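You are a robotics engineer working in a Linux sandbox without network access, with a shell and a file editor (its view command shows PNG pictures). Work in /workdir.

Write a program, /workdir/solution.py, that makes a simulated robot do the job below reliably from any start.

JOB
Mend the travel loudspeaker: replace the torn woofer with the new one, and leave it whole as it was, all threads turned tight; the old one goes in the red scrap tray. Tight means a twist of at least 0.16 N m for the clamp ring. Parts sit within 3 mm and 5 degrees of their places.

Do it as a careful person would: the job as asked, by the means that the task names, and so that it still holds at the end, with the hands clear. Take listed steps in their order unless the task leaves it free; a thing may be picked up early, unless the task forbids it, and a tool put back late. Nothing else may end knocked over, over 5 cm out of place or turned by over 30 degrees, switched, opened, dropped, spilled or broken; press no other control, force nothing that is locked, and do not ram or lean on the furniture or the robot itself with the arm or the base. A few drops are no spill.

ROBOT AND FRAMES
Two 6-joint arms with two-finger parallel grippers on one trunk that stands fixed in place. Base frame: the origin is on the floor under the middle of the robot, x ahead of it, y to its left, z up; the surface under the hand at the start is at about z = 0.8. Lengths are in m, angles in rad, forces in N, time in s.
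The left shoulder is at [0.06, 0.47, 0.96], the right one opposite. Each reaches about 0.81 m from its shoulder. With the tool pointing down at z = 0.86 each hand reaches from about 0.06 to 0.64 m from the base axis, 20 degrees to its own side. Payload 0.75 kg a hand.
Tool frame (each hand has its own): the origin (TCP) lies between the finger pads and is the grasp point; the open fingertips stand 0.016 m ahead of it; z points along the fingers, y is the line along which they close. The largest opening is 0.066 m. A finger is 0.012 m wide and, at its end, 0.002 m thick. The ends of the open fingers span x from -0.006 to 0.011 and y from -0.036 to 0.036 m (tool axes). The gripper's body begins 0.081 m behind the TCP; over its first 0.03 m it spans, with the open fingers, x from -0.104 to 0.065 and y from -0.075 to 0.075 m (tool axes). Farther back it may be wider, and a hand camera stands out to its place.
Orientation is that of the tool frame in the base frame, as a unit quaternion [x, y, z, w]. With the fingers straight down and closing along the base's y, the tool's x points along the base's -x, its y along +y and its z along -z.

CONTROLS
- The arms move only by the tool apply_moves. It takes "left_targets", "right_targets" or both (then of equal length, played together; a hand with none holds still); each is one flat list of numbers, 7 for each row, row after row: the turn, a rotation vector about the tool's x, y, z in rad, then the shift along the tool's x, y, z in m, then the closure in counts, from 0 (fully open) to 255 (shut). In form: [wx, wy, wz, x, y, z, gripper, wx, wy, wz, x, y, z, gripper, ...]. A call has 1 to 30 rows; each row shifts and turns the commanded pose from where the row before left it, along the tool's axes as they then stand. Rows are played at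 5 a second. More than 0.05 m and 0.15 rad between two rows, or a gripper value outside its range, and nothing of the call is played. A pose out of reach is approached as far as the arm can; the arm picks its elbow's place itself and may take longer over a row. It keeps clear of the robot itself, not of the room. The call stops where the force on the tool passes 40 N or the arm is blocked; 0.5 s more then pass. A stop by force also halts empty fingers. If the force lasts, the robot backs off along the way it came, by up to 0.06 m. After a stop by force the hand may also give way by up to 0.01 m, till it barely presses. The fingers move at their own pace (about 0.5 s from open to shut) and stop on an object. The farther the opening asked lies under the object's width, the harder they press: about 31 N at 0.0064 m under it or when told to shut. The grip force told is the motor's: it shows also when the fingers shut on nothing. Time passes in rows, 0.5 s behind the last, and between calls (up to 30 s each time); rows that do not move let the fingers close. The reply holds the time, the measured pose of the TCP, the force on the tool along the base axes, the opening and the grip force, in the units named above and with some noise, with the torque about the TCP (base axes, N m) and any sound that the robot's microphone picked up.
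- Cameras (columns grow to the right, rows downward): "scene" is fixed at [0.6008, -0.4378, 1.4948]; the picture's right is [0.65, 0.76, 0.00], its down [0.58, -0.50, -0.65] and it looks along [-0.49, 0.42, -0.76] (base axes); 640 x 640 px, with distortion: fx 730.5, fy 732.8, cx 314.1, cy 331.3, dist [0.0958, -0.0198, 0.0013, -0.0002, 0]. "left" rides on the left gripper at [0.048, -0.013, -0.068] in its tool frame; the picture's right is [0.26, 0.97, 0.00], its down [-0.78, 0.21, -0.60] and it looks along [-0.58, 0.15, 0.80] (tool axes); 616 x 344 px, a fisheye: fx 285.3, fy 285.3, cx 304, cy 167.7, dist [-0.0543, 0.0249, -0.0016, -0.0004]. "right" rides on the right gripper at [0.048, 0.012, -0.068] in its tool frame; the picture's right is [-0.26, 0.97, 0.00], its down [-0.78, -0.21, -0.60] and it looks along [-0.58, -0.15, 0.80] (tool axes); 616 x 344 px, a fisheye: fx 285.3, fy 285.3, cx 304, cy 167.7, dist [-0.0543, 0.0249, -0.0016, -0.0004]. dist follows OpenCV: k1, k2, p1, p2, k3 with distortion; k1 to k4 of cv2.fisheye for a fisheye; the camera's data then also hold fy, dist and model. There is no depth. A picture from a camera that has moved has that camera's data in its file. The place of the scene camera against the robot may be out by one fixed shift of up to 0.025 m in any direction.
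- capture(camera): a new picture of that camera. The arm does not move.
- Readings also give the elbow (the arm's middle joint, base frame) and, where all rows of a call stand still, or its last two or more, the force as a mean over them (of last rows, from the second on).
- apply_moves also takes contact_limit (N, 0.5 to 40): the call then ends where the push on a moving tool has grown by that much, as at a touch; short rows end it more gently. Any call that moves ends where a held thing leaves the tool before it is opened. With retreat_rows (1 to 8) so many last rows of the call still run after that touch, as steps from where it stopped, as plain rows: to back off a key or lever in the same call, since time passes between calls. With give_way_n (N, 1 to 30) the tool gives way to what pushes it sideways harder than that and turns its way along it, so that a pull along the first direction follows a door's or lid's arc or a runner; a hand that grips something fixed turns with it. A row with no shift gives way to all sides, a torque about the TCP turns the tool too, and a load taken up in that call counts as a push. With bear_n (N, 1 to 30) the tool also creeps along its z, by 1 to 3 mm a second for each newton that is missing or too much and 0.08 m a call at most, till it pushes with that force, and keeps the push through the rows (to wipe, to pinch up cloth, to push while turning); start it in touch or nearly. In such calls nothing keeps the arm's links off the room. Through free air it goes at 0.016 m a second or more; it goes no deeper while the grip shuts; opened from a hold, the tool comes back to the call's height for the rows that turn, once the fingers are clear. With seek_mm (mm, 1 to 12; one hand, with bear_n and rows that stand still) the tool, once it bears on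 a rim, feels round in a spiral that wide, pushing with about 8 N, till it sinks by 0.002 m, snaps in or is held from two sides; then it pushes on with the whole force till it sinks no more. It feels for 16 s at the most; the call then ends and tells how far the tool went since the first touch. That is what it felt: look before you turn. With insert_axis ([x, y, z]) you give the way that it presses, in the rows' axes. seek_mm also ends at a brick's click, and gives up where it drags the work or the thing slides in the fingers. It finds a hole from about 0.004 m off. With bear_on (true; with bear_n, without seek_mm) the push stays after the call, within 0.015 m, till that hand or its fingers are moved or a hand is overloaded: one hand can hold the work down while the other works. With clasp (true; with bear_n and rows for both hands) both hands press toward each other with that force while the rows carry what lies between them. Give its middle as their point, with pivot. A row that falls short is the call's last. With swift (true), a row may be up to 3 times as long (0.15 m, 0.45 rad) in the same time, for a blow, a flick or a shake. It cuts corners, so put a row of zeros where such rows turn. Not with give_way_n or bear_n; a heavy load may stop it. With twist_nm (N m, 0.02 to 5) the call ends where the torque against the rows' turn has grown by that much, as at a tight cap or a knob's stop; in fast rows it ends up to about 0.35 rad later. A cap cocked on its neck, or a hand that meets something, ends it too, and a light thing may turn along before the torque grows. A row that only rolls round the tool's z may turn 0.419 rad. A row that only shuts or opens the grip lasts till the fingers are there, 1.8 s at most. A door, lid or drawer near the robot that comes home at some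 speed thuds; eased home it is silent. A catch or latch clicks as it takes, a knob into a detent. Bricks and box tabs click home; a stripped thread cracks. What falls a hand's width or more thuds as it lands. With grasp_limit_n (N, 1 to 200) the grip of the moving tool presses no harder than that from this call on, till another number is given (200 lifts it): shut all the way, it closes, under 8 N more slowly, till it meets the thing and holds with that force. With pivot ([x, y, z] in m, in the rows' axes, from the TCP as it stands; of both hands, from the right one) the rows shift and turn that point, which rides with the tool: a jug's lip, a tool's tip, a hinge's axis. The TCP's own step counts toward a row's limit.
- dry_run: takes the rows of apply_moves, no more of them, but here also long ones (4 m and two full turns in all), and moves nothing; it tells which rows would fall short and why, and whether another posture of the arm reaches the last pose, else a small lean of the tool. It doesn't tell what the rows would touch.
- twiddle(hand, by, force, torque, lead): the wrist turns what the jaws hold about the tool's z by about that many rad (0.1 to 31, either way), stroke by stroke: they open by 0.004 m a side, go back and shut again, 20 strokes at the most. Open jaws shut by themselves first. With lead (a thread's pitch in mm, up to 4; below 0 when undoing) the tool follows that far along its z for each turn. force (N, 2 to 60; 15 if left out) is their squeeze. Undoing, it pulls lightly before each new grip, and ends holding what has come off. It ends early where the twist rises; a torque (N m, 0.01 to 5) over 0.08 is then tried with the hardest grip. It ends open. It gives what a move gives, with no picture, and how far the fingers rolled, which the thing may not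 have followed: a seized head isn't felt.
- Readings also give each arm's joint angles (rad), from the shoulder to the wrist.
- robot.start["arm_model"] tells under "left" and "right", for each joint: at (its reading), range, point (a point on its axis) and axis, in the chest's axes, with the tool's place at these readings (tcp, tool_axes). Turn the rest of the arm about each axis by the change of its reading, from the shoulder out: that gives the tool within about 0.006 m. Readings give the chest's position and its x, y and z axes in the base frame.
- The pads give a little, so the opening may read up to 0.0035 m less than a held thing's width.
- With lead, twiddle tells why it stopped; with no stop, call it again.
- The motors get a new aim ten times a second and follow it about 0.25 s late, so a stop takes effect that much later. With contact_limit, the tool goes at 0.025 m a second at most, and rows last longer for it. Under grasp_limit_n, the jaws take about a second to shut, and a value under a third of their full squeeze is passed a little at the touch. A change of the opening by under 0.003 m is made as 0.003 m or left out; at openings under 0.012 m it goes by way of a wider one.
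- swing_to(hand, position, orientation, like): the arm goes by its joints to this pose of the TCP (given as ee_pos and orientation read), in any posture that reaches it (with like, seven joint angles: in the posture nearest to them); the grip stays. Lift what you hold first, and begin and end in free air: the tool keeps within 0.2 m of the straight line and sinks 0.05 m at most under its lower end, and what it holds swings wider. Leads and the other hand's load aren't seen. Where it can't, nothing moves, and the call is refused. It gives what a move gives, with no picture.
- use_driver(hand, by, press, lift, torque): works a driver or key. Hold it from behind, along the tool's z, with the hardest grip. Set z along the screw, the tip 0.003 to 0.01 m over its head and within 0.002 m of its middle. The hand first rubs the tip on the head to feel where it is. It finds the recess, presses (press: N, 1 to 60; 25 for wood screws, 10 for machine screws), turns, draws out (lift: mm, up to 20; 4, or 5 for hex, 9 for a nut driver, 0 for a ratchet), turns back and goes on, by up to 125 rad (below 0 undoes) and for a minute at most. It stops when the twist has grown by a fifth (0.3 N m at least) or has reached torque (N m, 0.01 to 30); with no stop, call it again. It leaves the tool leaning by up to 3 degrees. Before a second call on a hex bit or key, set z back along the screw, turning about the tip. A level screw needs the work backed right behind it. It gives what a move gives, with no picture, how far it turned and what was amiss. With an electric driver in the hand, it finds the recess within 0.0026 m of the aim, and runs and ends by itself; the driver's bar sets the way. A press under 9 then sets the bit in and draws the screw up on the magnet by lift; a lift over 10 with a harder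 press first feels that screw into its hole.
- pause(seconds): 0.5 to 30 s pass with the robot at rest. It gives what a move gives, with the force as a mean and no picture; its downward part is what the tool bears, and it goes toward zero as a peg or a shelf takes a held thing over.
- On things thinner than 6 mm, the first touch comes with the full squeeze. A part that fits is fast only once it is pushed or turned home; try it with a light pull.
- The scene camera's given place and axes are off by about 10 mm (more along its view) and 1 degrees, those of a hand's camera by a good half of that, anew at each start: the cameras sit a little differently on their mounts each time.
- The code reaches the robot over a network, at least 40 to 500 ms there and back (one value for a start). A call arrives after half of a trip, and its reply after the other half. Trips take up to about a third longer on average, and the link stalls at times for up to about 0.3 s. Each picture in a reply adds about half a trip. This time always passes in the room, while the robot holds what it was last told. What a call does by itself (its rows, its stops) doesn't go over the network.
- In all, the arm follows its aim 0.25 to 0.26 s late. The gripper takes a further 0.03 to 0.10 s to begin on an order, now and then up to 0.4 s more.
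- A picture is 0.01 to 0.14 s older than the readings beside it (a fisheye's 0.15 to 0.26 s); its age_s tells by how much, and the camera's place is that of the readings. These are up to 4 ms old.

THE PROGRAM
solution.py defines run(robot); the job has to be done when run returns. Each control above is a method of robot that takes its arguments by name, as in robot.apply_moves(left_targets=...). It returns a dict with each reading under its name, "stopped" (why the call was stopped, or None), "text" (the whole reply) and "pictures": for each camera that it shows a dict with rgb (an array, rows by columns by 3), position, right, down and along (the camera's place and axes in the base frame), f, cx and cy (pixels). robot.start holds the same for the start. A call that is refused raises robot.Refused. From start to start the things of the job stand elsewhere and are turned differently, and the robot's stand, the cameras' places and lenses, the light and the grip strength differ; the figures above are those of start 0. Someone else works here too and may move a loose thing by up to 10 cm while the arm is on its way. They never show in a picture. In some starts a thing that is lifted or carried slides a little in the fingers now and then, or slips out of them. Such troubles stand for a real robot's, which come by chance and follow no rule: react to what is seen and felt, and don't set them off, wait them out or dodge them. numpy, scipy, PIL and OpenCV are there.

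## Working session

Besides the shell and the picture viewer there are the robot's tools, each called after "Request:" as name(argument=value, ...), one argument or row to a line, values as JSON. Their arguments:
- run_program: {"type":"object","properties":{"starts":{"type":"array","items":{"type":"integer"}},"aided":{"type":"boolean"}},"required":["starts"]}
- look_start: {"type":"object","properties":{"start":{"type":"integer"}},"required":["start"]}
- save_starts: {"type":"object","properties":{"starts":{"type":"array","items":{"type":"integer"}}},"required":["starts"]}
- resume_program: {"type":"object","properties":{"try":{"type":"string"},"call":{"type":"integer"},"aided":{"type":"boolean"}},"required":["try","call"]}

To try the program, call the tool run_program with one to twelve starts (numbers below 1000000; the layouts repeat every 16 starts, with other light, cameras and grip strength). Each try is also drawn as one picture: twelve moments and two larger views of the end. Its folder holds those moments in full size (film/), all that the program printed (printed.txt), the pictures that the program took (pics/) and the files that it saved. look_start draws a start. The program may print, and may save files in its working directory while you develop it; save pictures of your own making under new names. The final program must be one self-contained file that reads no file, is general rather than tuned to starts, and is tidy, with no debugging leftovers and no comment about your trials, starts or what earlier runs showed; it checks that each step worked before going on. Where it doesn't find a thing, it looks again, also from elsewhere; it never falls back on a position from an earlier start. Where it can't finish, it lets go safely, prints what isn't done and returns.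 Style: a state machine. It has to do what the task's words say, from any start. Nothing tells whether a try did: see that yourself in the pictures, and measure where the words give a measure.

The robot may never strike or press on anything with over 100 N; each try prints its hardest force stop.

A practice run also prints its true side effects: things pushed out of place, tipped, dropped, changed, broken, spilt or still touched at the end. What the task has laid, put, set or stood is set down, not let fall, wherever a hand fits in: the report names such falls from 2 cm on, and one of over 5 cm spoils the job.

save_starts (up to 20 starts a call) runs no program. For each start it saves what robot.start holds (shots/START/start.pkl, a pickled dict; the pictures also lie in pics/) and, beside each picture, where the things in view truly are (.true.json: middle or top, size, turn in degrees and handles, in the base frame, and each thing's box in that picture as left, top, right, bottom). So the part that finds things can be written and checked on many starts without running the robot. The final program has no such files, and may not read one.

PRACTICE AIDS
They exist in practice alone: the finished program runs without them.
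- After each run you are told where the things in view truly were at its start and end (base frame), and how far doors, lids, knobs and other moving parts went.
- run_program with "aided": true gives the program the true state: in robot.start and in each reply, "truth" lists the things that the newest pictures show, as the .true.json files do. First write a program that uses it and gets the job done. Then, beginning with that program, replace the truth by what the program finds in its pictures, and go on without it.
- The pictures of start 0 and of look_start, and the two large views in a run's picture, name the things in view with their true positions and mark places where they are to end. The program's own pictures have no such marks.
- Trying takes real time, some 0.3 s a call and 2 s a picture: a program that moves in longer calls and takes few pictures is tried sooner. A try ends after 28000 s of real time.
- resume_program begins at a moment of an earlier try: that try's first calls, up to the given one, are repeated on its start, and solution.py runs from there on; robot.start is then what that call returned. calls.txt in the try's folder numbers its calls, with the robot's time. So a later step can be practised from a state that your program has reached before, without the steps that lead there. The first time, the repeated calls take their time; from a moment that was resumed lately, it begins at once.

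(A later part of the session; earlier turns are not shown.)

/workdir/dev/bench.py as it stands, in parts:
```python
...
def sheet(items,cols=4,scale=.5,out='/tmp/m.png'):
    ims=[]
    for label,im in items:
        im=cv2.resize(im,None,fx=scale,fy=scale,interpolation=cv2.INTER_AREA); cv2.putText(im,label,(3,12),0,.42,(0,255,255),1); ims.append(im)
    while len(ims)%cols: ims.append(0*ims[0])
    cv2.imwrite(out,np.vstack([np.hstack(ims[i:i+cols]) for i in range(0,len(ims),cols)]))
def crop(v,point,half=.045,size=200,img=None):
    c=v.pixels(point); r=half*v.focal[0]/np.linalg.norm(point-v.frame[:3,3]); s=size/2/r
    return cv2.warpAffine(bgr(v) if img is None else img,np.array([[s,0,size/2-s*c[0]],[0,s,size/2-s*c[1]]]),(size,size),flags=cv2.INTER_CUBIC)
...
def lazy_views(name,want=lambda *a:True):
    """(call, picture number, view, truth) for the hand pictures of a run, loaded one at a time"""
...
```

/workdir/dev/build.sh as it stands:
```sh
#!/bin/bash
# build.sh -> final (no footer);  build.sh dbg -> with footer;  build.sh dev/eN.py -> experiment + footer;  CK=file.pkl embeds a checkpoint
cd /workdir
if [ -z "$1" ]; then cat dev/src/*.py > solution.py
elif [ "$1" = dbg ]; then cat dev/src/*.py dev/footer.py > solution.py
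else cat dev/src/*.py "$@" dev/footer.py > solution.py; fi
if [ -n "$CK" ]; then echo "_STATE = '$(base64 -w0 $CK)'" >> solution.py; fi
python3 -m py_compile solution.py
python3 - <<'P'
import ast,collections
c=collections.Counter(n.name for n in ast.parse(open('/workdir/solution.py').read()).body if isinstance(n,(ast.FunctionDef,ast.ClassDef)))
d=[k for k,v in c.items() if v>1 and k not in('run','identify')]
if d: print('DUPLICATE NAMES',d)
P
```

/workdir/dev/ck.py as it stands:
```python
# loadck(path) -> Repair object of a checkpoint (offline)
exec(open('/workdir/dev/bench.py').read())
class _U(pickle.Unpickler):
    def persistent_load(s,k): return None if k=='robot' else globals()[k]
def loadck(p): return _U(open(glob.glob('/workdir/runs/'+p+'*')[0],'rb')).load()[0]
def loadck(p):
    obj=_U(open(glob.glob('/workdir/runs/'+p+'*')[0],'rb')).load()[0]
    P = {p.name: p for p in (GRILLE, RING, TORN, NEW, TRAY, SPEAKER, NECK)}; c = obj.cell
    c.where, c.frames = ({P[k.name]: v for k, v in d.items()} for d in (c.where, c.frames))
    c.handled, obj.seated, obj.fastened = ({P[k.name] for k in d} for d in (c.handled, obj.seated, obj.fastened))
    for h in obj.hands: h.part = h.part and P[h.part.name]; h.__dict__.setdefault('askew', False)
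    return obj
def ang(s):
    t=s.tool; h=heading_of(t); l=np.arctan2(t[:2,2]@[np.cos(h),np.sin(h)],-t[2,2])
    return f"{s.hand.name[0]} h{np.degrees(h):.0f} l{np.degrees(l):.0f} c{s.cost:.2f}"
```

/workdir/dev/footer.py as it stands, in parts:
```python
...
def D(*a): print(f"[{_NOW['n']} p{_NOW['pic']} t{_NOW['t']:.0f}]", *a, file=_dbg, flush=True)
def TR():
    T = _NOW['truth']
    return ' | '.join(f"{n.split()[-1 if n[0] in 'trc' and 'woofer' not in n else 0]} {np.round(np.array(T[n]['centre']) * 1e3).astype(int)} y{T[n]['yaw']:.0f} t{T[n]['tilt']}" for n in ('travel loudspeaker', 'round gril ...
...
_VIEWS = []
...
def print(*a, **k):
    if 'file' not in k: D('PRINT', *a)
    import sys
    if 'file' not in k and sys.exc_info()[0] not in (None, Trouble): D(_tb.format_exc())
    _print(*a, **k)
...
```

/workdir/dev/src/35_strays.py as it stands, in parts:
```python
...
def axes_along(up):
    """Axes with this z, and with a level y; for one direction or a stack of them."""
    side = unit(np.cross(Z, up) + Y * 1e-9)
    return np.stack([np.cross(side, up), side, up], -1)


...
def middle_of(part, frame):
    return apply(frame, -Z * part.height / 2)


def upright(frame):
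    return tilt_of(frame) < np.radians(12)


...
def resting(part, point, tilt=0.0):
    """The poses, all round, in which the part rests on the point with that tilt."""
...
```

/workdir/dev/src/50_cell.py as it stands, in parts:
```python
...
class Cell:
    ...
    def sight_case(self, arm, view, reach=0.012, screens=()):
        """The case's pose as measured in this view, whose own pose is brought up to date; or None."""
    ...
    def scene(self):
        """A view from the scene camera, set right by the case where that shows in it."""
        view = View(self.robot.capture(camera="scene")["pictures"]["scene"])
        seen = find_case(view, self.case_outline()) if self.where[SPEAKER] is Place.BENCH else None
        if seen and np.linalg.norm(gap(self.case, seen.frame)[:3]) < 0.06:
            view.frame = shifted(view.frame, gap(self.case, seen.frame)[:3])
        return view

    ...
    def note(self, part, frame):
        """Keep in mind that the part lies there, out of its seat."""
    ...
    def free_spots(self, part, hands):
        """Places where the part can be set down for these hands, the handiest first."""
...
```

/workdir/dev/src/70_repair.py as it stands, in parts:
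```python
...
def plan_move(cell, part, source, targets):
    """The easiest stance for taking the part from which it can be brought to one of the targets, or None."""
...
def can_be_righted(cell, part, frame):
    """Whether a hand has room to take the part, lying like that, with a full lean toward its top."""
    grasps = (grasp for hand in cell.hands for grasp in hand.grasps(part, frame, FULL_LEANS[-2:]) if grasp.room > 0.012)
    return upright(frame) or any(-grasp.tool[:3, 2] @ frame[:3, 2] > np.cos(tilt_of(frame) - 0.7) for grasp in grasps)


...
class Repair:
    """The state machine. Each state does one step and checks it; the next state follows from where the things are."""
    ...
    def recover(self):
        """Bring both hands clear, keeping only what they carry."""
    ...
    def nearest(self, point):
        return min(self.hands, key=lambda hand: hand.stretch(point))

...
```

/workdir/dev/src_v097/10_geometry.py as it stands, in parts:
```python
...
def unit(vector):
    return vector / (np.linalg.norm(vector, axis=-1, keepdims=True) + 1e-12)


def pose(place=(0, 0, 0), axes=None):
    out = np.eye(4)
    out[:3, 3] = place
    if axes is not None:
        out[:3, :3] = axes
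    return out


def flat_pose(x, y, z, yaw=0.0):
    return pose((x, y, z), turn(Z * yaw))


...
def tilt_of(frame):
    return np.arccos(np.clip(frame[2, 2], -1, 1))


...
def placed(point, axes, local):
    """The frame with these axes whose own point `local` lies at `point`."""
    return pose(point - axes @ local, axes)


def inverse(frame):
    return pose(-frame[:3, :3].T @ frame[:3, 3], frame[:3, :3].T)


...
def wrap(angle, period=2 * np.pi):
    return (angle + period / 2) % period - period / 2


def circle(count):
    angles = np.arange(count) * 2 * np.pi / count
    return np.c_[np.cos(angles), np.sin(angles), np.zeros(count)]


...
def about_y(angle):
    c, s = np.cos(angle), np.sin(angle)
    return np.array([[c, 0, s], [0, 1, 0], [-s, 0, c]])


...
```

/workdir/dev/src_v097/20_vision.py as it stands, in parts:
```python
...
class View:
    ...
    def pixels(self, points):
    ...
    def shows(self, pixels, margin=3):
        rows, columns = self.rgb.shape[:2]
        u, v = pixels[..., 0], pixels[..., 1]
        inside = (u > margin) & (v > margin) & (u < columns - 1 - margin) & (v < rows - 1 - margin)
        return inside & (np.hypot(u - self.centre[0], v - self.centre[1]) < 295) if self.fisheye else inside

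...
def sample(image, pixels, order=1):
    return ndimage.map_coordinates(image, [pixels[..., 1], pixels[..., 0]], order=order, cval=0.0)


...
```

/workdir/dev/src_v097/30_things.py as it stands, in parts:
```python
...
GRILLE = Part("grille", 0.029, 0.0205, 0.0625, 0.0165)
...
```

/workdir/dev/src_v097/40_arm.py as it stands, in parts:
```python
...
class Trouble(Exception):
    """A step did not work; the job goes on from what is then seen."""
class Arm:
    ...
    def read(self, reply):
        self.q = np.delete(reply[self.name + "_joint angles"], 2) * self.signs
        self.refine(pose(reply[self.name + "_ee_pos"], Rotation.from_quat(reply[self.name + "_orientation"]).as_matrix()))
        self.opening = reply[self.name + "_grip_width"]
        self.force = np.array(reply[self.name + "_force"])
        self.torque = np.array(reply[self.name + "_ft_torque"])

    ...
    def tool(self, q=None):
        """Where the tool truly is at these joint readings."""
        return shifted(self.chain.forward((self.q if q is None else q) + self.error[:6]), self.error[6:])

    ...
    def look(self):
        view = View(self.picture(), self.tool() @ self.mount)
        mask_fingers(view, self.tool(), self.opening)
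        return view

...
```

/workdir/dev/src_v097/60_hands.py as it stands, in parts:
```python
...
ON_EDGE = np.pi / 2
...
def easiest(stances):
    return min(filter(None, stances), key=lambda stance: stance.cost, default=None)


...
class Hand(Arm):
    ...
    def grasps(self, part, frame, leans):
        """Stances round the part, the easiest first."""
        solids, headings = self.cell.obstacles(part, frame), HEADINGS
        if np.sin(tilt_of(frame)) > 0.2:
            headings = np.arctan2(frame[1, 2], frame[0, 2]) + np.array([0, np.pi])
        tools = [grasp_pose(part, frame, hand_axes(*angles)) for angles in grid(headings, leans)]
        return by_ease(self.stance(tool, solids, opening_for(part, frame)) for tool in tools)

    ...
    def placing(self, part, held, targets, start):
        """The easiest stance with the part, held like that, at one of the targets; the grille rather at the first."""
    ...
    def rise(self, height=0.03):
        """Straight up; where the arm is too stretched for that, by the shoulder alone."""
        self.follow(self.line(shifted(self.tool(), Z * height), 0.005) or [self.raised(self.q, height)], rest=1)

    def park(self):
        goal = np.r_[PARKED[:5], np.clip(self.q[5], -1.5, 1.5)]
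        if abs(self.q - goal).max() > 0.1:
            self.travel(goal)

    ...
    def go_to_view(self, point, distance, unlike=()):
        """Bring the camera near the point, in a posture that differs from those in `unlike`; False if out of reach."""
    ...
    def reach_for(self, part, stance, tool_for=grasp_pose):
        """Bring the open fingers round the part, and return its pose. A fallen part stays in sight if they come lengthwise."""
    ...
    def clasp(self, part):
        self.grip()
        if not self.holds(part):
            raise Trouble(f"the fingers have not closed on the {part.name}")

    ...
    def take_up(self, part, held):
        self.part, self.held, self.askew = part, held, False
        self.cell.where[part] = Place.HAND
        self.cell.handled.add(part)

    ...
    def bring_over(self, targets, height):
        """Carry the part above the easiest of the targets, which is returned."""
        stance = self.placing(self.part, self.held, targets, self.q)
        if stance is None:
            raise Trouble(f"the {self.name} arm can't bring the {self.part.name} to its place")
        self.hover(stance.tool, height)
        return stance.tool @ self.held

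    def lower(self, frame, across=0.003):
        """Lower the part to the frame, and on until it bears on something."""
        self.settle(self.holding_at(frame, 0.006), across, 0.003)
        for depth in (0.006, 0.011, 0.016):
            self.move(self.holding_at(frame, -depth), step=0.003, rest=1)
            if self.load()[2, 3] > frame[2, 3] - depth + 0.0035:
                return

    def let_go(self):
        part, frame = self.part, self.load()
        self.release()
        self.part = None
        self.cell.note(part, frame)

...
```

```bash
cd /workdir; cp dev/solution_v097.py solution.py; for s in 145 130 135 136; do grep harness runs/100_start$s/dbg.txt; done; for s in 131 134; do echo == $s; grep -E "FLIPPED|identify|PRINT|harness|=====" runs/100_start$s/dbg.txt | cut -c1-170 | head -22; ls runs/100_start$s/pics | wc -l; ls -la runs/100_start$s/log.pkl; done
```

```text
[55 p13 t110] harness no flip plan
[59 p13 t114] harness no flip plan
[58 p13 t121] harness no flip plan
[62 p13 t126] harness no flip plan
[59 p12 t127] harness no flip plan
[63 p12 t132] harness no flip plan
[54 p13 t122] harness no flip plan
[58 p13 t126] harness no flip plan
== 131
[2 p0 t2] ===== SEARCH loudspeaker [392  90 824] y-43 t0 | grille [369 111 852] y-43 t0 | ring [369 111 851] y-43 t0 | torn [369 111 843] y-43 t0 | new [422 -28 812] y-83
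[13 p5 t27] ===== CALIBRATE loudspeaker [392  90 824] y-43 t0 | grille [369 111 852] y-43 t0 | ring [369 111 851] y-43 t0 | torn [369 111 843] y-43 t0 | new [422 -28 812]
[26 p11 t61] ===== PULL_GRILLE loudspeaker [392  90 824] y-43 t0 | grille [369 111 852] y-43 t0 | ring [369 111 851] y-43 t0 | torn [369 111 843] y-43 t0 | new [422 -28 8
[64 p16 t138] ===== UNSCREW loudspeaker [392  90 824] y-43 t0 | grille [316  27 810] y-1 t0 | ring [369 111 851] y-43 t0 | torn [369 111 843] y-43 t0 | new [422 -28 812] 
[89 p19 t179] FLIPPED 1.5707963267948966 loudspeaker [392  90 824] y-43 t0 | grille [285  97 828] y164 t90 | ring [369 111 851] y-43 t0 | torn [369 111 843] y-43 t0 | new
[97 p23 t215] identify grille 2 [367.2 115.3 867.5] None | [' grille [285  97 828] y164 t90 ']
[101 p25 t227] identify grille 2 [396.  112.  820.5] None | [' grille [285  97 828] y164 t90 ']
[113 p30 t285] identify grille 2 [388.  372.  820.5] None | [' grille [285  97 828] y164 t90 ']
[119 p33 t312] identify grille 2 [424.  356.  820.5] None | [' grille [285  97 828] y164 t90 ']
[127 p36 t341] identify grille 2 [252.  108.  820.5] None | [' grille [285  97 828] y164 t90 ']
[132 p38 t364] identify grille 2 [ 572.  -424.   820.5] (array([ 556.9, -450.5,  830.6]), 75) | [' grille [285  97 828] y164 t90 ']
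[132 p38 t364] harness no flip plan
[136 p38 t372] ===== STAND_UP loudspeaker [392  90 824] y-43 t0 | grille [285  97 828] y164 t90 | ring [369 111 851] y-43 t0 | torn [369 111 843] y-43 t0 | new [422 -28 8
[139 p39 t382] PRINT stand a fallen part on the bench: the grille is not where it was
[143 p39 t386] ===== SEARCH loudspeaker [392  90 824] y-43 t0 | grille [285  97 828] y164 t90 | ring [369 111 851] y-43 t0 | torn [369 111 843] y-43 t0 | new [422 -28 812
[149 p42 t399] identify grille 2 [ 604.  -516.   820.5] None | [' grille [285  97 828] y164 t90 ']
[153 p44 t412] identify grille 2 [ 684.  -304.   820.5] None | [' grille [285  97 828] y164 t90 ']
[159 p47 t438] identify grille 2 [ 520.  -400.   820.5] None | [' grille [285  97 828] y164 t90 ']
[163 p49 t453] identify grille 2 [ 716.  -392.   820.5] None | [' grille [285  97 828] y164 t90 ']
[167 p51 t467] identify grille 2 [ 640.  -268.   820.5] None | [' grille [285  97 828] y164 t90 ']
[171 p53 t484] identify grille 2 [ 636.  -228.   820.5] None | [' grille [285  97 828] y164 t90 ']
[179 p57 t513] identify grille 2 [ 672.  -520.   820.5] None | [' grille [285  97 828] y164 t90 ']
1204
-rw-r--r-- 1 agent agent 6223349 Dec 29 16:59 runs/100_start131/log.pkl
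== 134
[2 p0 t2] ===== SEARCH loudspeaker [ 360 -161  824] y-75 t0 | grille [ 352 -132  852] y-75 t0 | ring [ 352 -132  851] y-75 t0 | torn [ 352 -132  843] y-75 t0 | new [262 -
[3 p1 t2] ===== CALIBRATE loudspeaker [ 360 -161  824] y-75 t0 | grille [ 352 -132  852] y-75 t0 | ring [ 352 -132  851] y-75 t0 | torn [ 352 -132  843] y-75 t0 | new [26
[18 p7 t49] ===== PULL_GRILLE loudspeaker [ 360 -161  824] y-75 t0 | grille [ 352 -132  852] y-75 t0 | ring [ 352 -132  851] y-75 t0 | torn [ 352 -132  843] y-75 t0 | new
[60 p12 t127] ===== UNSCREW loudspeaker [ 360 -162  824] y-75 t0 | grille [396 -54 810] y-90 t0 | ring [ 352 -132  851] y-74 t0 | torn [ 352 -132  843] y-75 t0 | new [262
[87 p15 t167] FLIPPED 1.5707963267948966 loudspeaker [ 360 -162  824] y-75 t0 | grille [411 -54 829] y-180 t90 | ring [ 352 -132  851] y-74 t0 | torn [ 352 -132  843] y-7
[96 p19 t203] identify grille 2 [432.  -56.  820.5] None | [' grille [436 -54 829] y-180 t90 ']
[105 p23 t254] identify grille 2 [600.   68.  820.5] None | [' grille [436 -54 829] y-180 t90 ']
[113 p27 t285] identify grille 2 [644.  176.  820.5] None | [' grille [436 -54 829] y-180 t90 ']
[117 p29 t299] identify grille 2 [336.  296.  820.5] None | [' grille [436 -54 829] y-180 t90 ']
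[125 p32 t332] identify grille 2 [200.   44.  820.5] None | [' grille [436 -54 829] y-180 t90 ']
[135 p36 t365] identify grille 2 [208.  324.  820.5] None | [' grille [436 -54 829] y-180 t90 ']
[146 p41 t409] identify grille 2 [ 516.  -456.   820.5] None | [' grille [436 -54 829] y-180 t90 ']
[154 p44 t439] identify grille 2 [428.  -52.  820.5] None | [' grille [436 -54 829] y-180 t90 ']
[165 p49 t487] identify grille 2 [368.  288.  820.5] None | [' grille [436 -54 829] y-180 t90 ']
[169 p51 t502] identify grille 2 [192.  244.  820.5] None | [' grille [436 -54 829] y-180 t90 ']
[204 p64 t657] identify grille 2 [ 716.  -500.   820.5] None | [' grille [436 -54 829] y-180 t90 ']
[213 p68 t690] harness the grille is nowhere to be seen
[217 p68 t693] ===== SEARCH loudspeaker [ 360 -162  824] y-75 t0 | grille [436 -54 829] y-180 t90 | ring [ 352 -132  851] y-74 t0 | torn [ 352 -132  843] y-75 t0 | new [2
[226 p71 t732] identify grille 2 [684.   44.  820.5] None | [' grille [436 -54 829] y-180 t90 ']
[232 p74 t753] identify grille 2 [432.  -56.  820.5] None | [' grille [436 -54 829] y-180 t90 ']
[241 p78 t803] identify grille 2 [600.   68.  820.5] None | [' grille [436 -54 829] y-180 t90 ']
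[254 p84 t861] identify grille 2 [ 628.  -368.   820.5] None | [' grille [436 -54 829] y-180 t90 ']
854
-rw-r--r-- 1 agent agent 4865732 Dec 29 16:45 runs/100_start134/log.pkl
```

```bash
cd /workdir; cat dev/src/45_space.py
```

```text
# ---------------------------------------------------------------- room for the hands

TIP = np.array([0.0037, 0.0, 0.016])
TIP_CORNERS = np.array([[-0.001, 0.0, 0.016], [0.0085, 0.0, 0.016]])


@dataclass
class Solid:
    """An upright block with rounded corners."""
    owner: object
    frame: np.ndarray
    half: tuple
    corner: float
    top: float

    def distance(self, points):
        """How far the points are from its outline, as seen from above."""
        local = apply(inverse(self.frame), points)[..., :2]
        return np.linalg.norm(np.maximum(abs(local) - self.half, 0), axis=-1) - self.corner


def hand_balls(opening, camera):
    """Balls (x, y, z, radius) that cover the hand, in the tool frame; the four near the fingertips come last."""
    half = opening / 2
    body = [(0, -0.05, -0.105, 0.032), (0, 0, -0.105, 0.036), (0, 0.05, -0.105, 0.032), (0, 0, -0.155, 0.04),
            (0, 0, -0.205, 0.042), (-0.075, 0, -0.12, 0.038), (camera[0] + 0.006, camera[1], camera[2] - 0.008, 0.018)]
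    finger = [(0.002, 0.016, -0.058, 0.027), (0.002, 0.009, -0.027, 0.016), (0.003, 0.004, -0.006, 0.009),
              (0.0037, 0.001, 0.011, 0.005)]
    return np.array(body + [(x, side * (half + y), z, r) for x, y, z, r in finger for side in (-1, 1)])


def arm_balls(arm, q, opening):
    tool, points, _ = arm.chain.links(q + arm.error[:6])
    balls = hand_balls(opening, arm.mount[:3, 3])
    links = np.r_[np.linspace(points[1], points[2], 5), np.linspace(points[2], points[3], 6)[1:-1]]
    centres = np.r_[links, apply(tool, balls[:, :3])] + arm.error[6:]
    return np.c_[centres, np.r_[np.full(len(links), 0.045), balls[:, 3]]]


def ball_gap(first, second):
    """The least gap between two sets of balls; either may be a stack of sets."""
    offsets = first[..., :, None, :] - second[..., None, :, :]
    radii = first[..., :, None, 3] + second[..., None, :, 3]
    return (np.linalg.norm(offsets[..., :3], axis=-1) - radii).min((-1, -2))


def solid_gap(balls, solids):
    gaps = [np.hypot(np.maximum(solid.distance(balls[:, :3]), 0), np.maximum(balls[:, 2] - solid.top, 0)) for solid in solids]
    return (np.min(gaps, axis=0) - balls[:, 3]).min()


def lift_needed(balls, solids, floor, margin):
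    """How far the balls must rise to be above the floor, and clear of the solids by the margin."""
    lift = floor + balls[:, 3] - balls[:, 2]
    for solid in solids:
        overlap = (balls[:, 3] + margin) ** 2 - np.maximum(solid.distance(balls[:, :3]), 0) ** 2
        lift = np.maximum(lift, np.where(overlap > 0, solid.top + np.sqrt(abs(overlap)) - balls[:, 2], 0))
    return max(lift.max(), 0.0)


def hand_axes(heading, lean):
    """Fingers down and closing level, their tips leaning toward the heading."""
    return about_z(heading) @ about_y(np.pi - lean)


def heading_of(tool):
    return np.arctan2(-tool[0, 1], tool[1, 1])


def lowest_corner(axes, up=Z):
    return TIP_CORNERS[(TIP_CORNERS @ (up @ axes)).argmin()]


def grasp_pose(part, frame, axes, across=0.003):
    """The tool's pose when it holds the part by the end that faces it, `across` along the pads' width.
    A woofer is held by its flange however it lies, since fingers slide off its basket."""
    face, up = frame[:3, 3], frame[:3, 2]
    depth = grip = part.grip if upright(frame) else max(part.grip, 0.0095)
    if up @ axes[:, 2] > 0:
        face, up = face - up * part.height, -up
        depth = part.height if part in (NEW, TORN) else grip
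    pad = np.array([across, 0.0, TIP[2] - grip / 2])
    return placed(face - up * (depth + (lowest_corner(axes, up) - pad) @ (up @ axes)), axes, pad)


def pinch_pose(part, frame, axes):
    """The tool's pose with the fingers round the middle of a fallen part, their tips just above what it lies on."""
    middle = middle_of(part, frame)
    return placed(middle, axes, TIP - Z * (middle[2] - foot_of(part, frame) - 0.005))


def held_frame(tool, frame):
    """The part's frame in the tool's. One that isn't upright counts as turned with its y along the tool's."""
    held = inverse(tool) @ frame
    return held if upright(frame) else held @ flat_pose(0, 0, 0, wrap(np.arctan2(-held[1, 0], held[1, 1]), np.pi))


def posture_ok(q, margin=0.1):
    return joint_room(q) > margin and q[2] > JOINT_LOW[2] + 0.3 and q[4] > 0.3 and abs(q[3]) < 1.5
```

```bash
cd /workdir; cat > /tmp/g.py <<'E'
exec(open('/workdir/dev/bench.py').read())
items=[]
def pack(v): return dict(rgb=v.rgb.astype(np.uint8),**{k:v.__dict__[k] for k in ('focal','centre','dist','fisheye','frame')},clear=v.clear>.5)
out=[]
for name in ('100_start131','100_start134'):
    def want(p,T,opening,tool):
        t=T.get('round grille'); return t and t['tilt']>60 and opening>.06 and np.linalg.norm(tool[:3,3]-t['centre'])<.17
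    seen=[]
    for call,pic,v,T in lazy_views(name,want):
        c=np.array(T['round grille']['centre']); rim=v.pixels(c+circle(12)*.03)
        if (v.shows(rim)*sample(v.clear,rim)).mean()<.8 or any(np.linalg.norm(v.frame[:3,3]-e)<.02 for e in seen): continue
        seen.append(v.frame[:3,3]); out.append(dict(run=name,pic=pic,view=pack(v),c=c,yaw=T['round grille']['yaw'],tilt=T['round grille']['tilt']))
        if len(seen)<=12: items.append((f'{name[-3:]} p{pic} d{np.linalg.norm(v.frame[:3,3]-c):.2f}',crop(v,c,.05,180)))
    print(name,len(seen))
pickle.dump(out,open('/tmp/edge.pkl','wb'))
sheet(items,8,1.0)
E
python3 /tmp/g.py
```

```text
100_start131 34
100_start134 26
```

View /tmp/m.png

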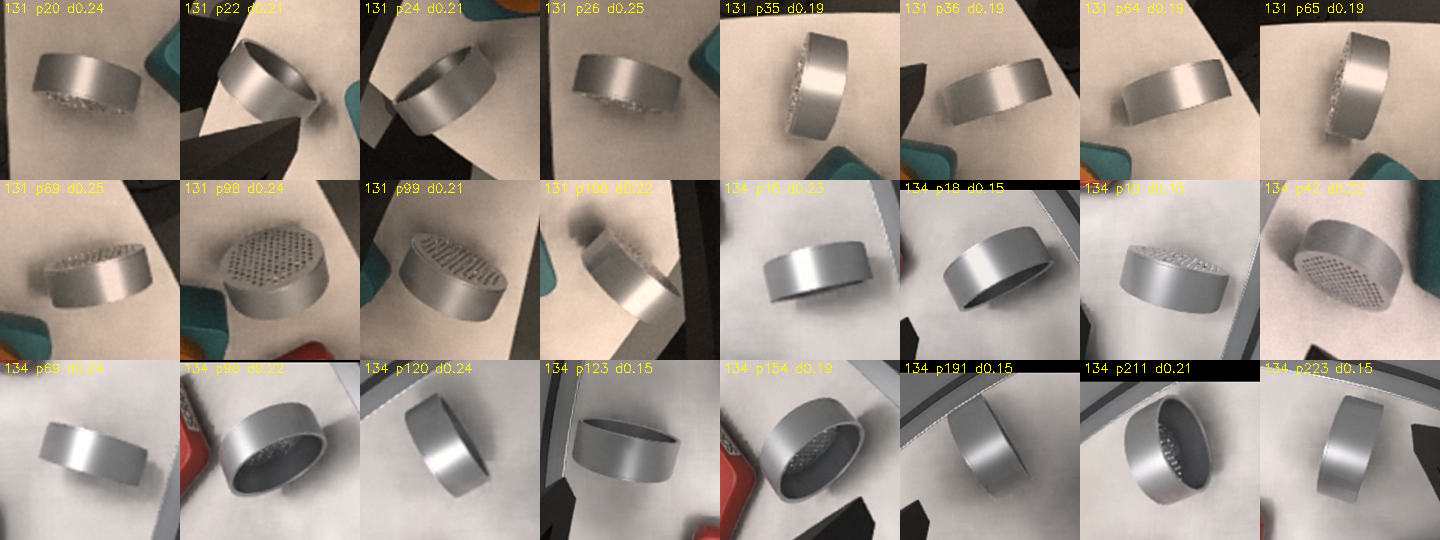

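```bash
cd /workdir; cat > dev/e52.py <<'E'


# data: lay the grille on its edge, then on its face, and take pictures of it (places from the truth)
class _Done(BaseException): pass
def _true(): t = _NOW['truth']['round grille']; return np.array(t['centre']), t['tilt']
def _flip(self, tilt, rng):
    cell = self.cell; source = cell.frames[GRILLE]
    spots = list(islice(cell.free_spots(GRILLE, [self.nearest(source[:3, 3])]), 60))
    for k in rng.permutation(len(spots))[:12]:
        targets = resting(GRILLE, spots[k], tilt); plans = []
        for hand in self.hands:
            for take in hand.grasps(GRILLE, source, np.radians([-45, 45]))[:12]:
                held = inverse(take.tool) @ source
                held = held @ flat_pose(0, 0, 0, wrap(np.arctan2(-held[1, 0], held[1, 1]), np.pi))
                if give := hand.placing(GRILLE, held, targets, take.q):
                    take.cost += give.cost; plans.append(take)
        if plans: break
    else: raise Trouble('no flip plan')
    stance = easiest(plans); hand = stance.hand; hand.other.park()
    if upright(source): frame = hand.reach_for(GRILLE, stance)
    else:
        sight, hand.sight = hand.sight, lambda *a: source
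        try: frame = hand.reach_for(GRILLE, stance)
        finally: del hand.sight
    hand.clasp(GRILLE); held = inverse(hand.tool()) @ frame
    hand.take_up(GRILLE, held @ flat_pose(0, 0, 0, wrap(np.arctan2(-held[1, 0], held[1, 1]), np.pi))); hand.rise()
    target = hand.bring_over(targets, 0.03); hand.lower(target); hand.let_go(); hand.rise()
    D('FLIPPED', tilt, TR()); return hand
def _views(self, rng):
    cell = self.cell; c = middle_of(GRILLE, cell.frames[GRILLE]); postures = []
    for d in (0.24, 0.17, 0.17, 0.17, 0.28):
        hand = self.nearest(c)
        if hand.go_to_view(c + (d > .2) * np.r_[rng.normal(0, .04, 2), 0], d, postures):
            postures.append(hand.q.copy()); cell.sight_case(hand, hand.look()); c = _true()[0]
    for hand in self.hands: hand.park()
    v = cell.scene(); _VIEWS.append((_NOW['pic'], 'scene', v.frame, pose(v.frame[:3, 3] + Z * 5), 0.066, _NOW['truth']))
    c, tilt = _true(); f = cell.frames[GRILLE]
    axes = about_y(np.pi) if tilt > 170 else f[:3, :3]
    cell.frames[GRILLE] = placed(c, axes, -Z * GRILLE.height / 2); D('VIEWED', axes[:, 2] * 100, TR())
def unscrew(self):
    rng = np.random.default_rng(_NOW['n'])
    try:
        for tilt in (np.pi / 2, 2.85):
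            _flip(self, tilt, rng); _views(self, rng)
    except Trouble as e: D('harness', e); self.recover()
    raise _Done()
Repair.unscrew = unscrew
_rr = Repair.run
def _rr2(self):
    try: _rr(self)
    except _Done: pass
Repair.run = _rr2
E
dev/build.sh dev/e52.py
```

```text
(no output)
```

Request:
run_program(
  starts=[145,130,135,136,138,127],
  aided=true,
)

```text
start 145: the program ran to its end; ended at 239 s after 124 calls; force stops 0; side effects: none; picture: runs/101_start145/film.png
truly, at the start (base frame, m): travel loudspeaker middle [0.316, -0.037, 0.824], turned -57.0 degrees; new woofer middle [0.266, -0.24, 0.812], turned 141.0 degrees; clamp ring middle [0.299, -0.011, 0.851], turned -57.0 degrees; round grille middle [0.299, -0.011, 0.852], turned -57.0 degrees; torn woofer middle [0.299, -0.011, 0.843], turned -57.0 degrees; red scrap tray top [0.29, 0.14, 0.804], turned -87.0 degrees; scrap tray middle [0.29, 0.14, 0.812], turned -87.0 degrees; index card middle [0.54, 0.165, 0.801], turned 0.0 degrees; bottom cover middle [0.601, -0.1, 0.802], turned -88.0 degrees; screw tray middle [0.55, -0.405, 0.804], turned -90.0 degrees; fault note middle [0.61, 0.02, 0.802], turned -82.0 degrees; rubber stamp middle [0.645, 0.135, 0.833], turned -90.0 degrees; battery link middle [0.574, -0.439, 0.804], turned -82.0 degrees; right-channel speaker middle [0.652, -0.392, 0.805], turned -90.0 degrees; ink pad middle [0.7, 0.195, 0.805], turned -90.0 degrees
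truly, at the end (base frame, m): 
truly, parts that move: laptop lid turns from 0 (shut) to 125 (open) degrees: -0 at the start, -0 to -0 on the way, -0 at the end; glue drying box power key slides from 0 (shut) to 2 (open) mm: -0 at the start, -0 to -0 on the way, -0 at the end

start 130: the program ran to its end; ended at 190 s after 94 calls; force stops 0; side effects: none; picture: runs/101_start130/film.png
truly, at the start (base frame, m): travel loudspeaker middle [0.403, -0.09, 0.824], turned -89.0 degrees; new woofer middle [0.324, -0.035, 0.812], turned -145.0 degrees; clamp ring middle [0.403, -0.059, 0.851], turned -89.0 degrees; round grille middle [0.403, -0.059, 0.852], turned -89.0 degrees; torn woofer middle [0.403, -0.059, 0.843], turned -89.0 degrees; red scrap tray top [0.32, 0.127, 0.804], turned 135.0 degrees; scrap tray middle [0.32, 0.127, 0.812], turned 135.0 degrees
truly, at the end (base frame, m): travel loudspeaker middle [0.403, -0.09, 0.824], turned -89.0 degrees; new woofer middle [0.324, -0.035, 0.812], turned -145.0 degrees; clamp ring middle [0.403, -0.059, 0.851], turned -89.0 degrees; round grille middle [0.429, 0.028, 0.829], turned 150.0 degrees; torn woofer middle [0.403, -0.059, 0.843], turned -89.0 degrees; red scrap tray top [0.32, 0.127, 0.804], turned 135.0 degrees; screw tray middle [0.6, -0.355, 0.804], turned -90.0 degrees; battery link middle [0.624, -0.389, 0.804], turned -82.0 degrees; board screw middle [0.614, -0.328, 0.805], turned -50.0 degrees; board screw middle [0.614, -0.309, 0.805], turned -90.0 degrees; board screw middle [0.63, -0.332, 0.805], turned 30.0 degrees; board screw middle [0.63, -0.313, 0.805], turned -10.0 degrees; laptop middle [0.663, -0.65, 0.813], turned -90.0 degrees; scrap tray middle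 [0.32, 0.127, 0.812], turned 135.0 degrees; index card middle [0.59, 0.215, 0.801], turned 0.0 degrees; laptop lid middle [0.661, -0.65, 0.802], turned to -0.0 degrees (shut 0.0, open 125.0)
truly, parts that move: laptop lid turns from 0 (shut) to 125 (open) degrees: -0 at the start, -0 to -0 on the way, -0 at the end; glue drying box power key slides from 0 (shut) to 2 (open) mm: -0 at the start, -0 to -0 on the way, -0 at the end

start 135: the program ran to its end; ended at 186 s after 90 calls; force stops 0; side effects: none; picture: runs/101_start135/film.png
truly, at the start (base frame, m): travel loudspeaker middle [0.281, -0.079, 0.824], turned -51.0 degrees; new woofer middle [0.247, -0.197, 0.812], turned 12.0 degrees; clamp ring middle [0.261, -0.055, 0.851], turned -51.0 degrees; round grille middle [0.261, -0.055, 0.852], turned -51.0 degrees; torn woofer middle [0.262, -0.055, 0.843], turned -51.0 degrees; red scrap tray top [0.29, 0.14, 0.804], turned -87.0 degrees; scrap tray middle [0.29, 0.14, 0.812], turned -87.0 degrees; screw tray middle [0.55, -0.405, 0.804], turned -90.0 degrees; bottom cover middle [0.601, -0.1, 0.802], turned -88.0 degrees; battery link middle [0.574, -0.439, 0.804], turned -82.0 degrees; index card middle [0.54, 0.165, 0.801], turned 0.0 degrees; right-channel speaker middle [0.652, -0.392, 0.805], turned -90.0 degrees; fault note middle [0.61, 0.02, 0.802], turned -82.0 degrees
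truly, at the end (base frame, m): travel loudspeaker middle [0.281, -0.079, 0.824], turned -51.0 degrees; new woofer middle [0.247, -0.197, 0.812], turned 12.0 degrees; clamp ring middle [0.262, -0.055, 0.851], turned -51.0 degrees; round grille middle [0.31, 0.008, 0.828], turned 120.0 degrees; torn woofer middle [0.262, -0.055, 0.843], turned -51.0 degrees; red scrap tray top [0.29, 0.14, 0.804], turned -87.0 degrees; screw tray middle [0.55, -0.405, 0.804], turned -90.0 degrees; battery link middle [0.574, -0.439, 0.804], turned -82.0 degrees; right-channel speaker middle [0.652, -0.392, 0.805], turned -90.0 degrees; laptop middle [0.613, -0.7, 0.813], turned -90.0 degrees; port board middle [0.682, -0.542, 0.817], turned -90.0 degrees; scrap tray middle [0.29, 0.14, 0.812], turned -87.0 degrees; laptop lid middle [0.611, -0.7, 0.802], turned to -0.0 degrees (shut 0.0, open 125.0); index card middle [0.54, 0.165, 0.801], turned 0.0 degrees
truly, parts that move: laptop lid turns from 0 (shut) to 125 (open) degrees: -0 at the start, -0 to -0 on the way, -0 at the end

start 136: the program ran to its end; ended at 205 s after 97 calls; force stops 0; side effects: none; picture: runs/101_start136/film.png
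truly, at the start (base frame, m): travel loudspeaker middle [0.359, -0.045, 0.824], turned -19.0 degrees; new woofer middle [0.354, -0.183, 0.812], turned 61.0 degrees; clamp ring middle [0.33, -0.035, 0.851], turned -19.0 degrees; round grille middle [0.33, -0.035, 0.852], turned -19.0 degrees; torn woofer middle [0.33, -0.035, 0.843], turned -19.0 degrees; red scrap tray top [0.29, 0.19, 0.804], turned -87.0 degrees; scrap tray middle [0.29, 0.19, 0.812], turned -87.0 degrees; bottom cover middle [0.601, -0.05, 0.802], turned -88.0 degrees; screw tray middle [0.55, -0.355, 0.804], turned -90.0 degrees; index card middle [0.54, 0.215, 0.801], turned 0.0 degrees; fault note middle [0.61, 0.07, 0.802], turned -82.0 degrees; right-channel speaker middle [0.652, -0.342, 0.805], turned -90.0 degrees; rubber stamp middle [0.645, 0.185, 0.833], turned -90.0 degrees
truly, at the end (base frame, m): travel loudspeaker middle [0.36, -0.046, 0.824], turned -19.0 degrees; new woofer middle [0.354, -0.183, 0.812], turned 61.0 degrees; clamp ring middle [0.33, -0.036, 0.851], turned -19.0 degrees; round grille middle [0.368, 0.038, 0.828], turned 120.0 degrees; torn woofer middle [0.33, -0.036, 0.843], turned -19.0 degrees; red scrap tray top [0.29, 0.19, 0.804], turned -87.0 degrees; screw tray middle [0.55, -0.355, 0.804], turned -90.0 degrees; battery link middle [0.574, -0.389, 0.804], turned -82.0 degrees; scrap tray middle [0.29, 0.19, 0.812], turned -87.0 degrees; laptop middle [0.613, -0.65, 0.813], turned -90.0 degrees; index card middle [0.54, 0.215, 0.801], turned 0.0 degrees; laptop lid middle [0.611, -0.65, 0.802], turned to -0.0 degrees (shut 0.0, open 125.0); right-channel speaker middle [0.652, -0.342, 0.805], turned -90.0 degrees; port board middle [0.682, -0.492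, 0.817], turned -90.0 degrees; left-channel speaker middle [0.634, -0.703, 0.825], turned -59.0 degrees
truly, parts that move: laptop lid turns from 0 (shut) to 125 (open) degrees: -0 at the start, -0 to -0 on the way, -0 at the end; glue drying box power key slides from 0 (shut) to 2 (open) mm: -0 at the start, -0 to -0 on the way, -0 at the end

start 138: the program ran to its end; ended at 220 s after 94 calls; force stops 0; side effects: none; picture: runs/101_start138/film.png
truly, at the start (base frame, m): travel loudspeaker middle [0.297, -0.164, 0.824], turned -97.0 degrees; new woofer middle [0.456, -0.228, 0.812], turned 34.0 degrees; clamp ring middle [0.3, -0.133, 0.851], turned -97.0 degrees; round grille middle [0.3, -0.133, 0.852], turned -97.0 degrees; torn woofer middle [0.3, -0.133, 0.843], turned -97.0 degrees; red scrap tray top [0.427, -0.083, 0.804], turned 130.0 degrees; scrap tray middle [0.427, -0.083, 0.812], turned 130.0 degrees; screw tray middle [0.6, -0.505, 0.804], turned -90.0 degrees; index card middle [0.59, 0.065, 0.801], turned 0.0 degrees; battery link middle [0.624, -0.539, 0.804], turned -82.0 degrees; right-channel speaker middle [0.702, -0.492, 0.805], turned -90.0 degrees; fault note middle [0.66, -0.08, 0.802], turned -82.0 degrees; bottom cover middle [0.651, -0.2, 0.802], turned -88.0 degrees
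truly, at the end (base frame, m): travel loudspeaker middle [0.297, -0.164, 0.824], turned -97.0 degrees; new woofer middle [0.456, -0.228, 0.812], turned 34.0 degrees; clamp ring middle [0.3, -0.133, 0.851], turned -97.0 degrees; round grille middle [0.3, -0.024, 0.829], turned -60.0 degrees; torn woofer middle [0.3, -0.133, 0.843], turned -97.0 degrees; red scrap tray top [0.427, -0.083, 0.804], turned 130.0 degrees; screw tray middle [0.6, -0.505, 0.804], turned -90.0 degrees; battery link middle [0.624, -0.539, 0.804], turned -82.0 degrees; right-channel speaker middle [0.702, -0.492, 0.805], turned -90.0 degrees

start 127: the program ran to its end; ended at 278 s after 121 calls; force stops 0; side effects: none; picture: runs/101_start127/film.png
truly, at the start (base frame, m): travel loudspeaker middle [0.357, -0.253, 0.824], turned -103.0 degrees; new woofer middle [0.253, -0.205, 0.812], turned 77.0 degrees; clamp ring middle [0.364, -0.223, 0.851], turned -103.0 degrees; round grille middle [0.364, -0.223, 0.852], turned -103.0 degrees; torn woofer middle [0.364, -0.223, 0.843], turned -103.0 degrees; red scrap tray top [0.335, 0.01, 0.804], turned -33.0 degrees; screw tray middle [0.55, -0.455, 0.804], turned -90.0 degrees; battery link middle [0.574, -0.489, 0.804], turned -82.0 degrees
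truly, at the end (base frame, m): travel loudspeaker middle [0.335, -0.214, 0.824], turned -103.0 degrees; new woofer middle [0.253, -0.205, 0.812], turned 77.0 degrees; clamp ring middle [0.342, -0.184, 0.851], turned -103.0 degrees; round grille middle [0.357, -0.388, 0.829], turned 90.0 degrees; torn woofer middle [0.342, -0.184, 0.843], turned -103.0 degrees; red scrap tray top [0.329, 0.012, 0.804], turned -34.0 degrees; screw tray middle [0.55, -0.455, 0.804], turned -90.0 degrees; board screw middle [0.564, -0.409, 0.805], turned -90.0 degrees; battery link middle [0.574, -0.489, 0.804], turned -82.0 degrees; right-channel speaker middle [0.652, -0.442, 0.805], turned -90.0 degrees; port board middle [0.682, -0.592, 0.817], turned -90.0 degrees; laptop middle [0.613, -0.75, 0.813], turned -90.0 degrees
```

```bash
cd /workdir; cp dev/solution_v097.py solution.py; for d in runs/101*; do echo $d; grep -E "FLIPPED|VIEWED|harness|PRINT" $d/dbg.txt | sed -E 's/loudspeaker[^|]*\|//; s/\| ring.*//'; done
```

```text
runs/101_start127
[105 p18 t245] FLIPPED 1.5707963267948966  grille [ 357 -388  829] y90 t90 
[117 p24 t272] VIEWED [100.   -0.4  -0.1]  grille [ 357 -388  829] y90 t90 
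[117 p24 t272] harness no flip plan
runs/101_start130
[78 p15 t157] FLIPPED 1.5707963267948966  grille [430  27 829] y150 t90 
[90 p21 t185] VIEWED [50.1 86.6  0.3]  grille [429  28 829] y150 t90 
[90 p21 t185] harness no flip plan
runs/101_start135
[74 p14 t154] FLIPPED 1.5707963267948966  grille [310   8 828] y120 t90 
[86 p20 t180] VIEWED [86.6 50.1  0.3]  grille [310   8 828] y120 t90 
[86 p20 t180] harness no flip plan
runs/101_start136
[81 p15 t171] FLIPPED 1.5707963267948966  grille [368  38 828] y120 t90 
[93 p21 t199] VIEWED [86.4 50.3  0.5]  grille [368  38 828] y120 t90 
[93 p21 t199] harness no flip plan
runs/101_start138
[77 p14 t175] FLIPPED 1.5707963267948966  grille [300 -24 829] y-60 t90 
[90 p20 t214] VIEWED [86.5 50.1 -0.1]  grille [300 -24 829] y-60 t90 
[90 p20 t214] harness no flip plan
runs/101_start145
[80 p15 t148] FLIPPED 1.5707963267948966  grille [448 107 810] y-60 t180 
[92 p21 t175] VIEWED [   0.    0. -100.]  grille [448 107 810] y-60 t180 
[111 p21 t211] FLIPPED 2.85  grille [392  98 816] y-103 t167 
[124 p27 t239] VIEWED [ 29.4  -0.3 -95.6]  grille [392  98 816] y-103 t167 
```

```bash
cd /workdir; cat > /tmp/p.py <<'E'
exec(open('/workdir/dev/ck.py').read())
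for run,c,up in (('101_start130',[.429,.028,.829],[.5,.866,0]),('101_start135',[.31,.008,.829],[.866,.5,0]),('101_start136',[.368,.038,.829],[.866,.5,0]),('101_start138',[.3,-.024,.829],[.866,.5,0]),('101_start127',[.357,-.388,.829],[1,0,0]),('101_start145',[.448,.107,.81],[0,0,-1])):
    f=glob.glob(f'/workdir/runs/{run}/ck_*UNSCREW*')[0]; r=loadck(run+'/'+os.path.basename(f)); cell=r.cell
    for sign in (1,-1) if up[2]==0 else (1,):
        src=placed(np.array(c),axes_along(unit(sign*np.array(up,float))),-Z*GRILLE.height/2); cell.note(GRILLE,src); src=cell.frames[GRILLE]
        g=[ang(s) for h in r.hands for s in h.grasps(GRILLE,src,np.radians([-45,45]))]
        res=None
        for tilt in (0.0,ON_EDGE,tilt_of(src)):
            for spot in islice(cell.free_spots(GRILLE,[r.nearest(src[:3,3])]),8):
                if s:=plan_move(cell,GRILLE,src,resting(GRILLE,spot,tilt)): res=(round(np.degrees(tilt)),ang(s)); break
            if res: break
        print(run,sign,g[:4],'->',res, can_be_righted(cell,GRILLE,src))
E
python3 /tmp/p.py
```

```text
101_start130 1 ['l h60 l-45 c0.74', 'l h-120 l45 c1.22'] -> (0, 'l h60 l-45 c2.24') True
101_start130 -1 ['l h60 l-45 c0.74', 'l h-120 l45 c1.22'] -> (90, 'l h-120 l0 c0.44') False
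101_start135 1 ['l h30 l-45 c0.74', 'l h-150 l45 c1.19'] -> (0, 'l h30 l-45 c2.60') True
101_start135 -1 ['l h30 l-45 c0.74', 'l h-150 l45 c1.19'] -> (90, 'l h-150 l0 c0.24') False
101_start136 1 ['l h30 l-45 c0.75', 'l h-150 l45 c1.19'] -> (0, 'l h-150 l45 c2.52') True
101_start136 -1 ['l h30 l-45 c0.75', 'l h-150 l45 c1.19'] -> (90, 'l h-150 l0 c0.41') False
101_start138 1 ['l h30 l-45 c0.74', 'l h-150 l45 c1.23'] -> (0, 'l h30 l-45 c2.31') True
101_start138 -1 ['l h30 l-45 c0.74', 'l h-150 l45 c1.23'] -> (90, 'l h-150 l0 c0.27') False
101_start127 1 ['r h-0 l-45 c0.66'] -> (0, 'r h-0 l-45 c2.46') True
101_start127 -1 ['r h-0 l-45 c0.66'] -> (90, 'r h-0 l0 c0.31') False
101_start145 1 ['l h45 l-45 c0.72', 'l h60 l-45 c0.73', 'l h75 l-45 c0.75', 'l h90 l-45 c0.76'] -> (90, 'l h45 l45 c2.53') True
```

```bash
cd /workdir; cmp solution.py dev/solution_v097.py && echo same; wc -l solution.py dev/src/*; diff -r dev/src dev/src_v097 | head -200; ls runs | tail -30; ls /tmp/edge.pkl
```

```text
same
  2559 solution.py
    17 dev/src/00_head.py
   153 dev/src/10_geometry.py
   298 dev/src/20_vision.py
   280 dev/src/30_things.py
   215 dev/src/35_strays.py
   234 dev/src/40_arm.py
   101 dev/src/45_space.py
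   228 dev/src/50_cell.py
   381 dev/src/60_hands.py
   665 dev/src/70_repair.py
  5131 total
diff -r dev/src/35_strays.py dev/src_v097/35_strays.py
147,155d146
< def see_upturned(views, point, reach):
<     """The pose of the grille lying on its face, from the holes that show inside it; or None."""
<     for view in views:
<         seen = see_part(view, GRILLE, flat_pose(*point[:2], TABLE + 0.002, 0), reach)
<         if seen and upright(seen.frame) and seen.frame[2, 3] < TABLE + GRILLE.height / 2:
<             return pose(seen.frame[:3, 3] - Z * 0.002, about_y(np.pi))
<     return None
< 
< 
159,160d149
<     if part is GRILLE and (upturned := see_upturned(views, centre, reach)) is not None:
<         return upturned
diff -r dev/src/50_cell.py dev/src_v097/50_cell.py
160c160
<         starts = [start for start in starts if view.shows(view.pixels(start[:3, 3]), 5)
---
>         starts = [start for start in starts if view.shows(view.pixels(start[:3, 3]), 15)
diff -r dev/src/70_repair.py dev/src_v097/70_repair.py
94,95c94
< SWEEPS = {0.28: grid([0.3, 0.5], [-0.3, -0.1, 0.1, 0.3], [TABLE]),       # where to look, from how far
<           0.17: grid([0.26, 0.38, 0.5], span(0.36, 0.12), [TABLE])}
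---
> SWEEP = grid([0.3, 0.5], [-0.3, -0.1, 0.1, 0.3], [TABLE])
247,250c246,248
<         for distance, points in SWEEPS.items():
<             for point in points if last is None else points[apart(points, last[:3, 3]).argsort()]:
<                 if self.nearest(point).go_to_view(point, distance):
<                     yield self.nearest(point).look()
---
>         for point in SWEEP:
>             if self.nearest(point).go_to_view(point, 0.28):
>                 yield self.nearest(point).look()
097_start131
097_start132
097_start133
097_start134
097_start135
098_start136
098_start137
098_start138
098_start139
098_start140
098_start141
098_start142
098_start143
098_start144
098_start145
098_start146
098_start147
099_start145
100_start130
100_start131
100_start134
100_start135
100_start136
100_start145
101_start127
101_start130
101_start135
101_start136
101_start138
101_start145
/tmp/edge.pkl
```

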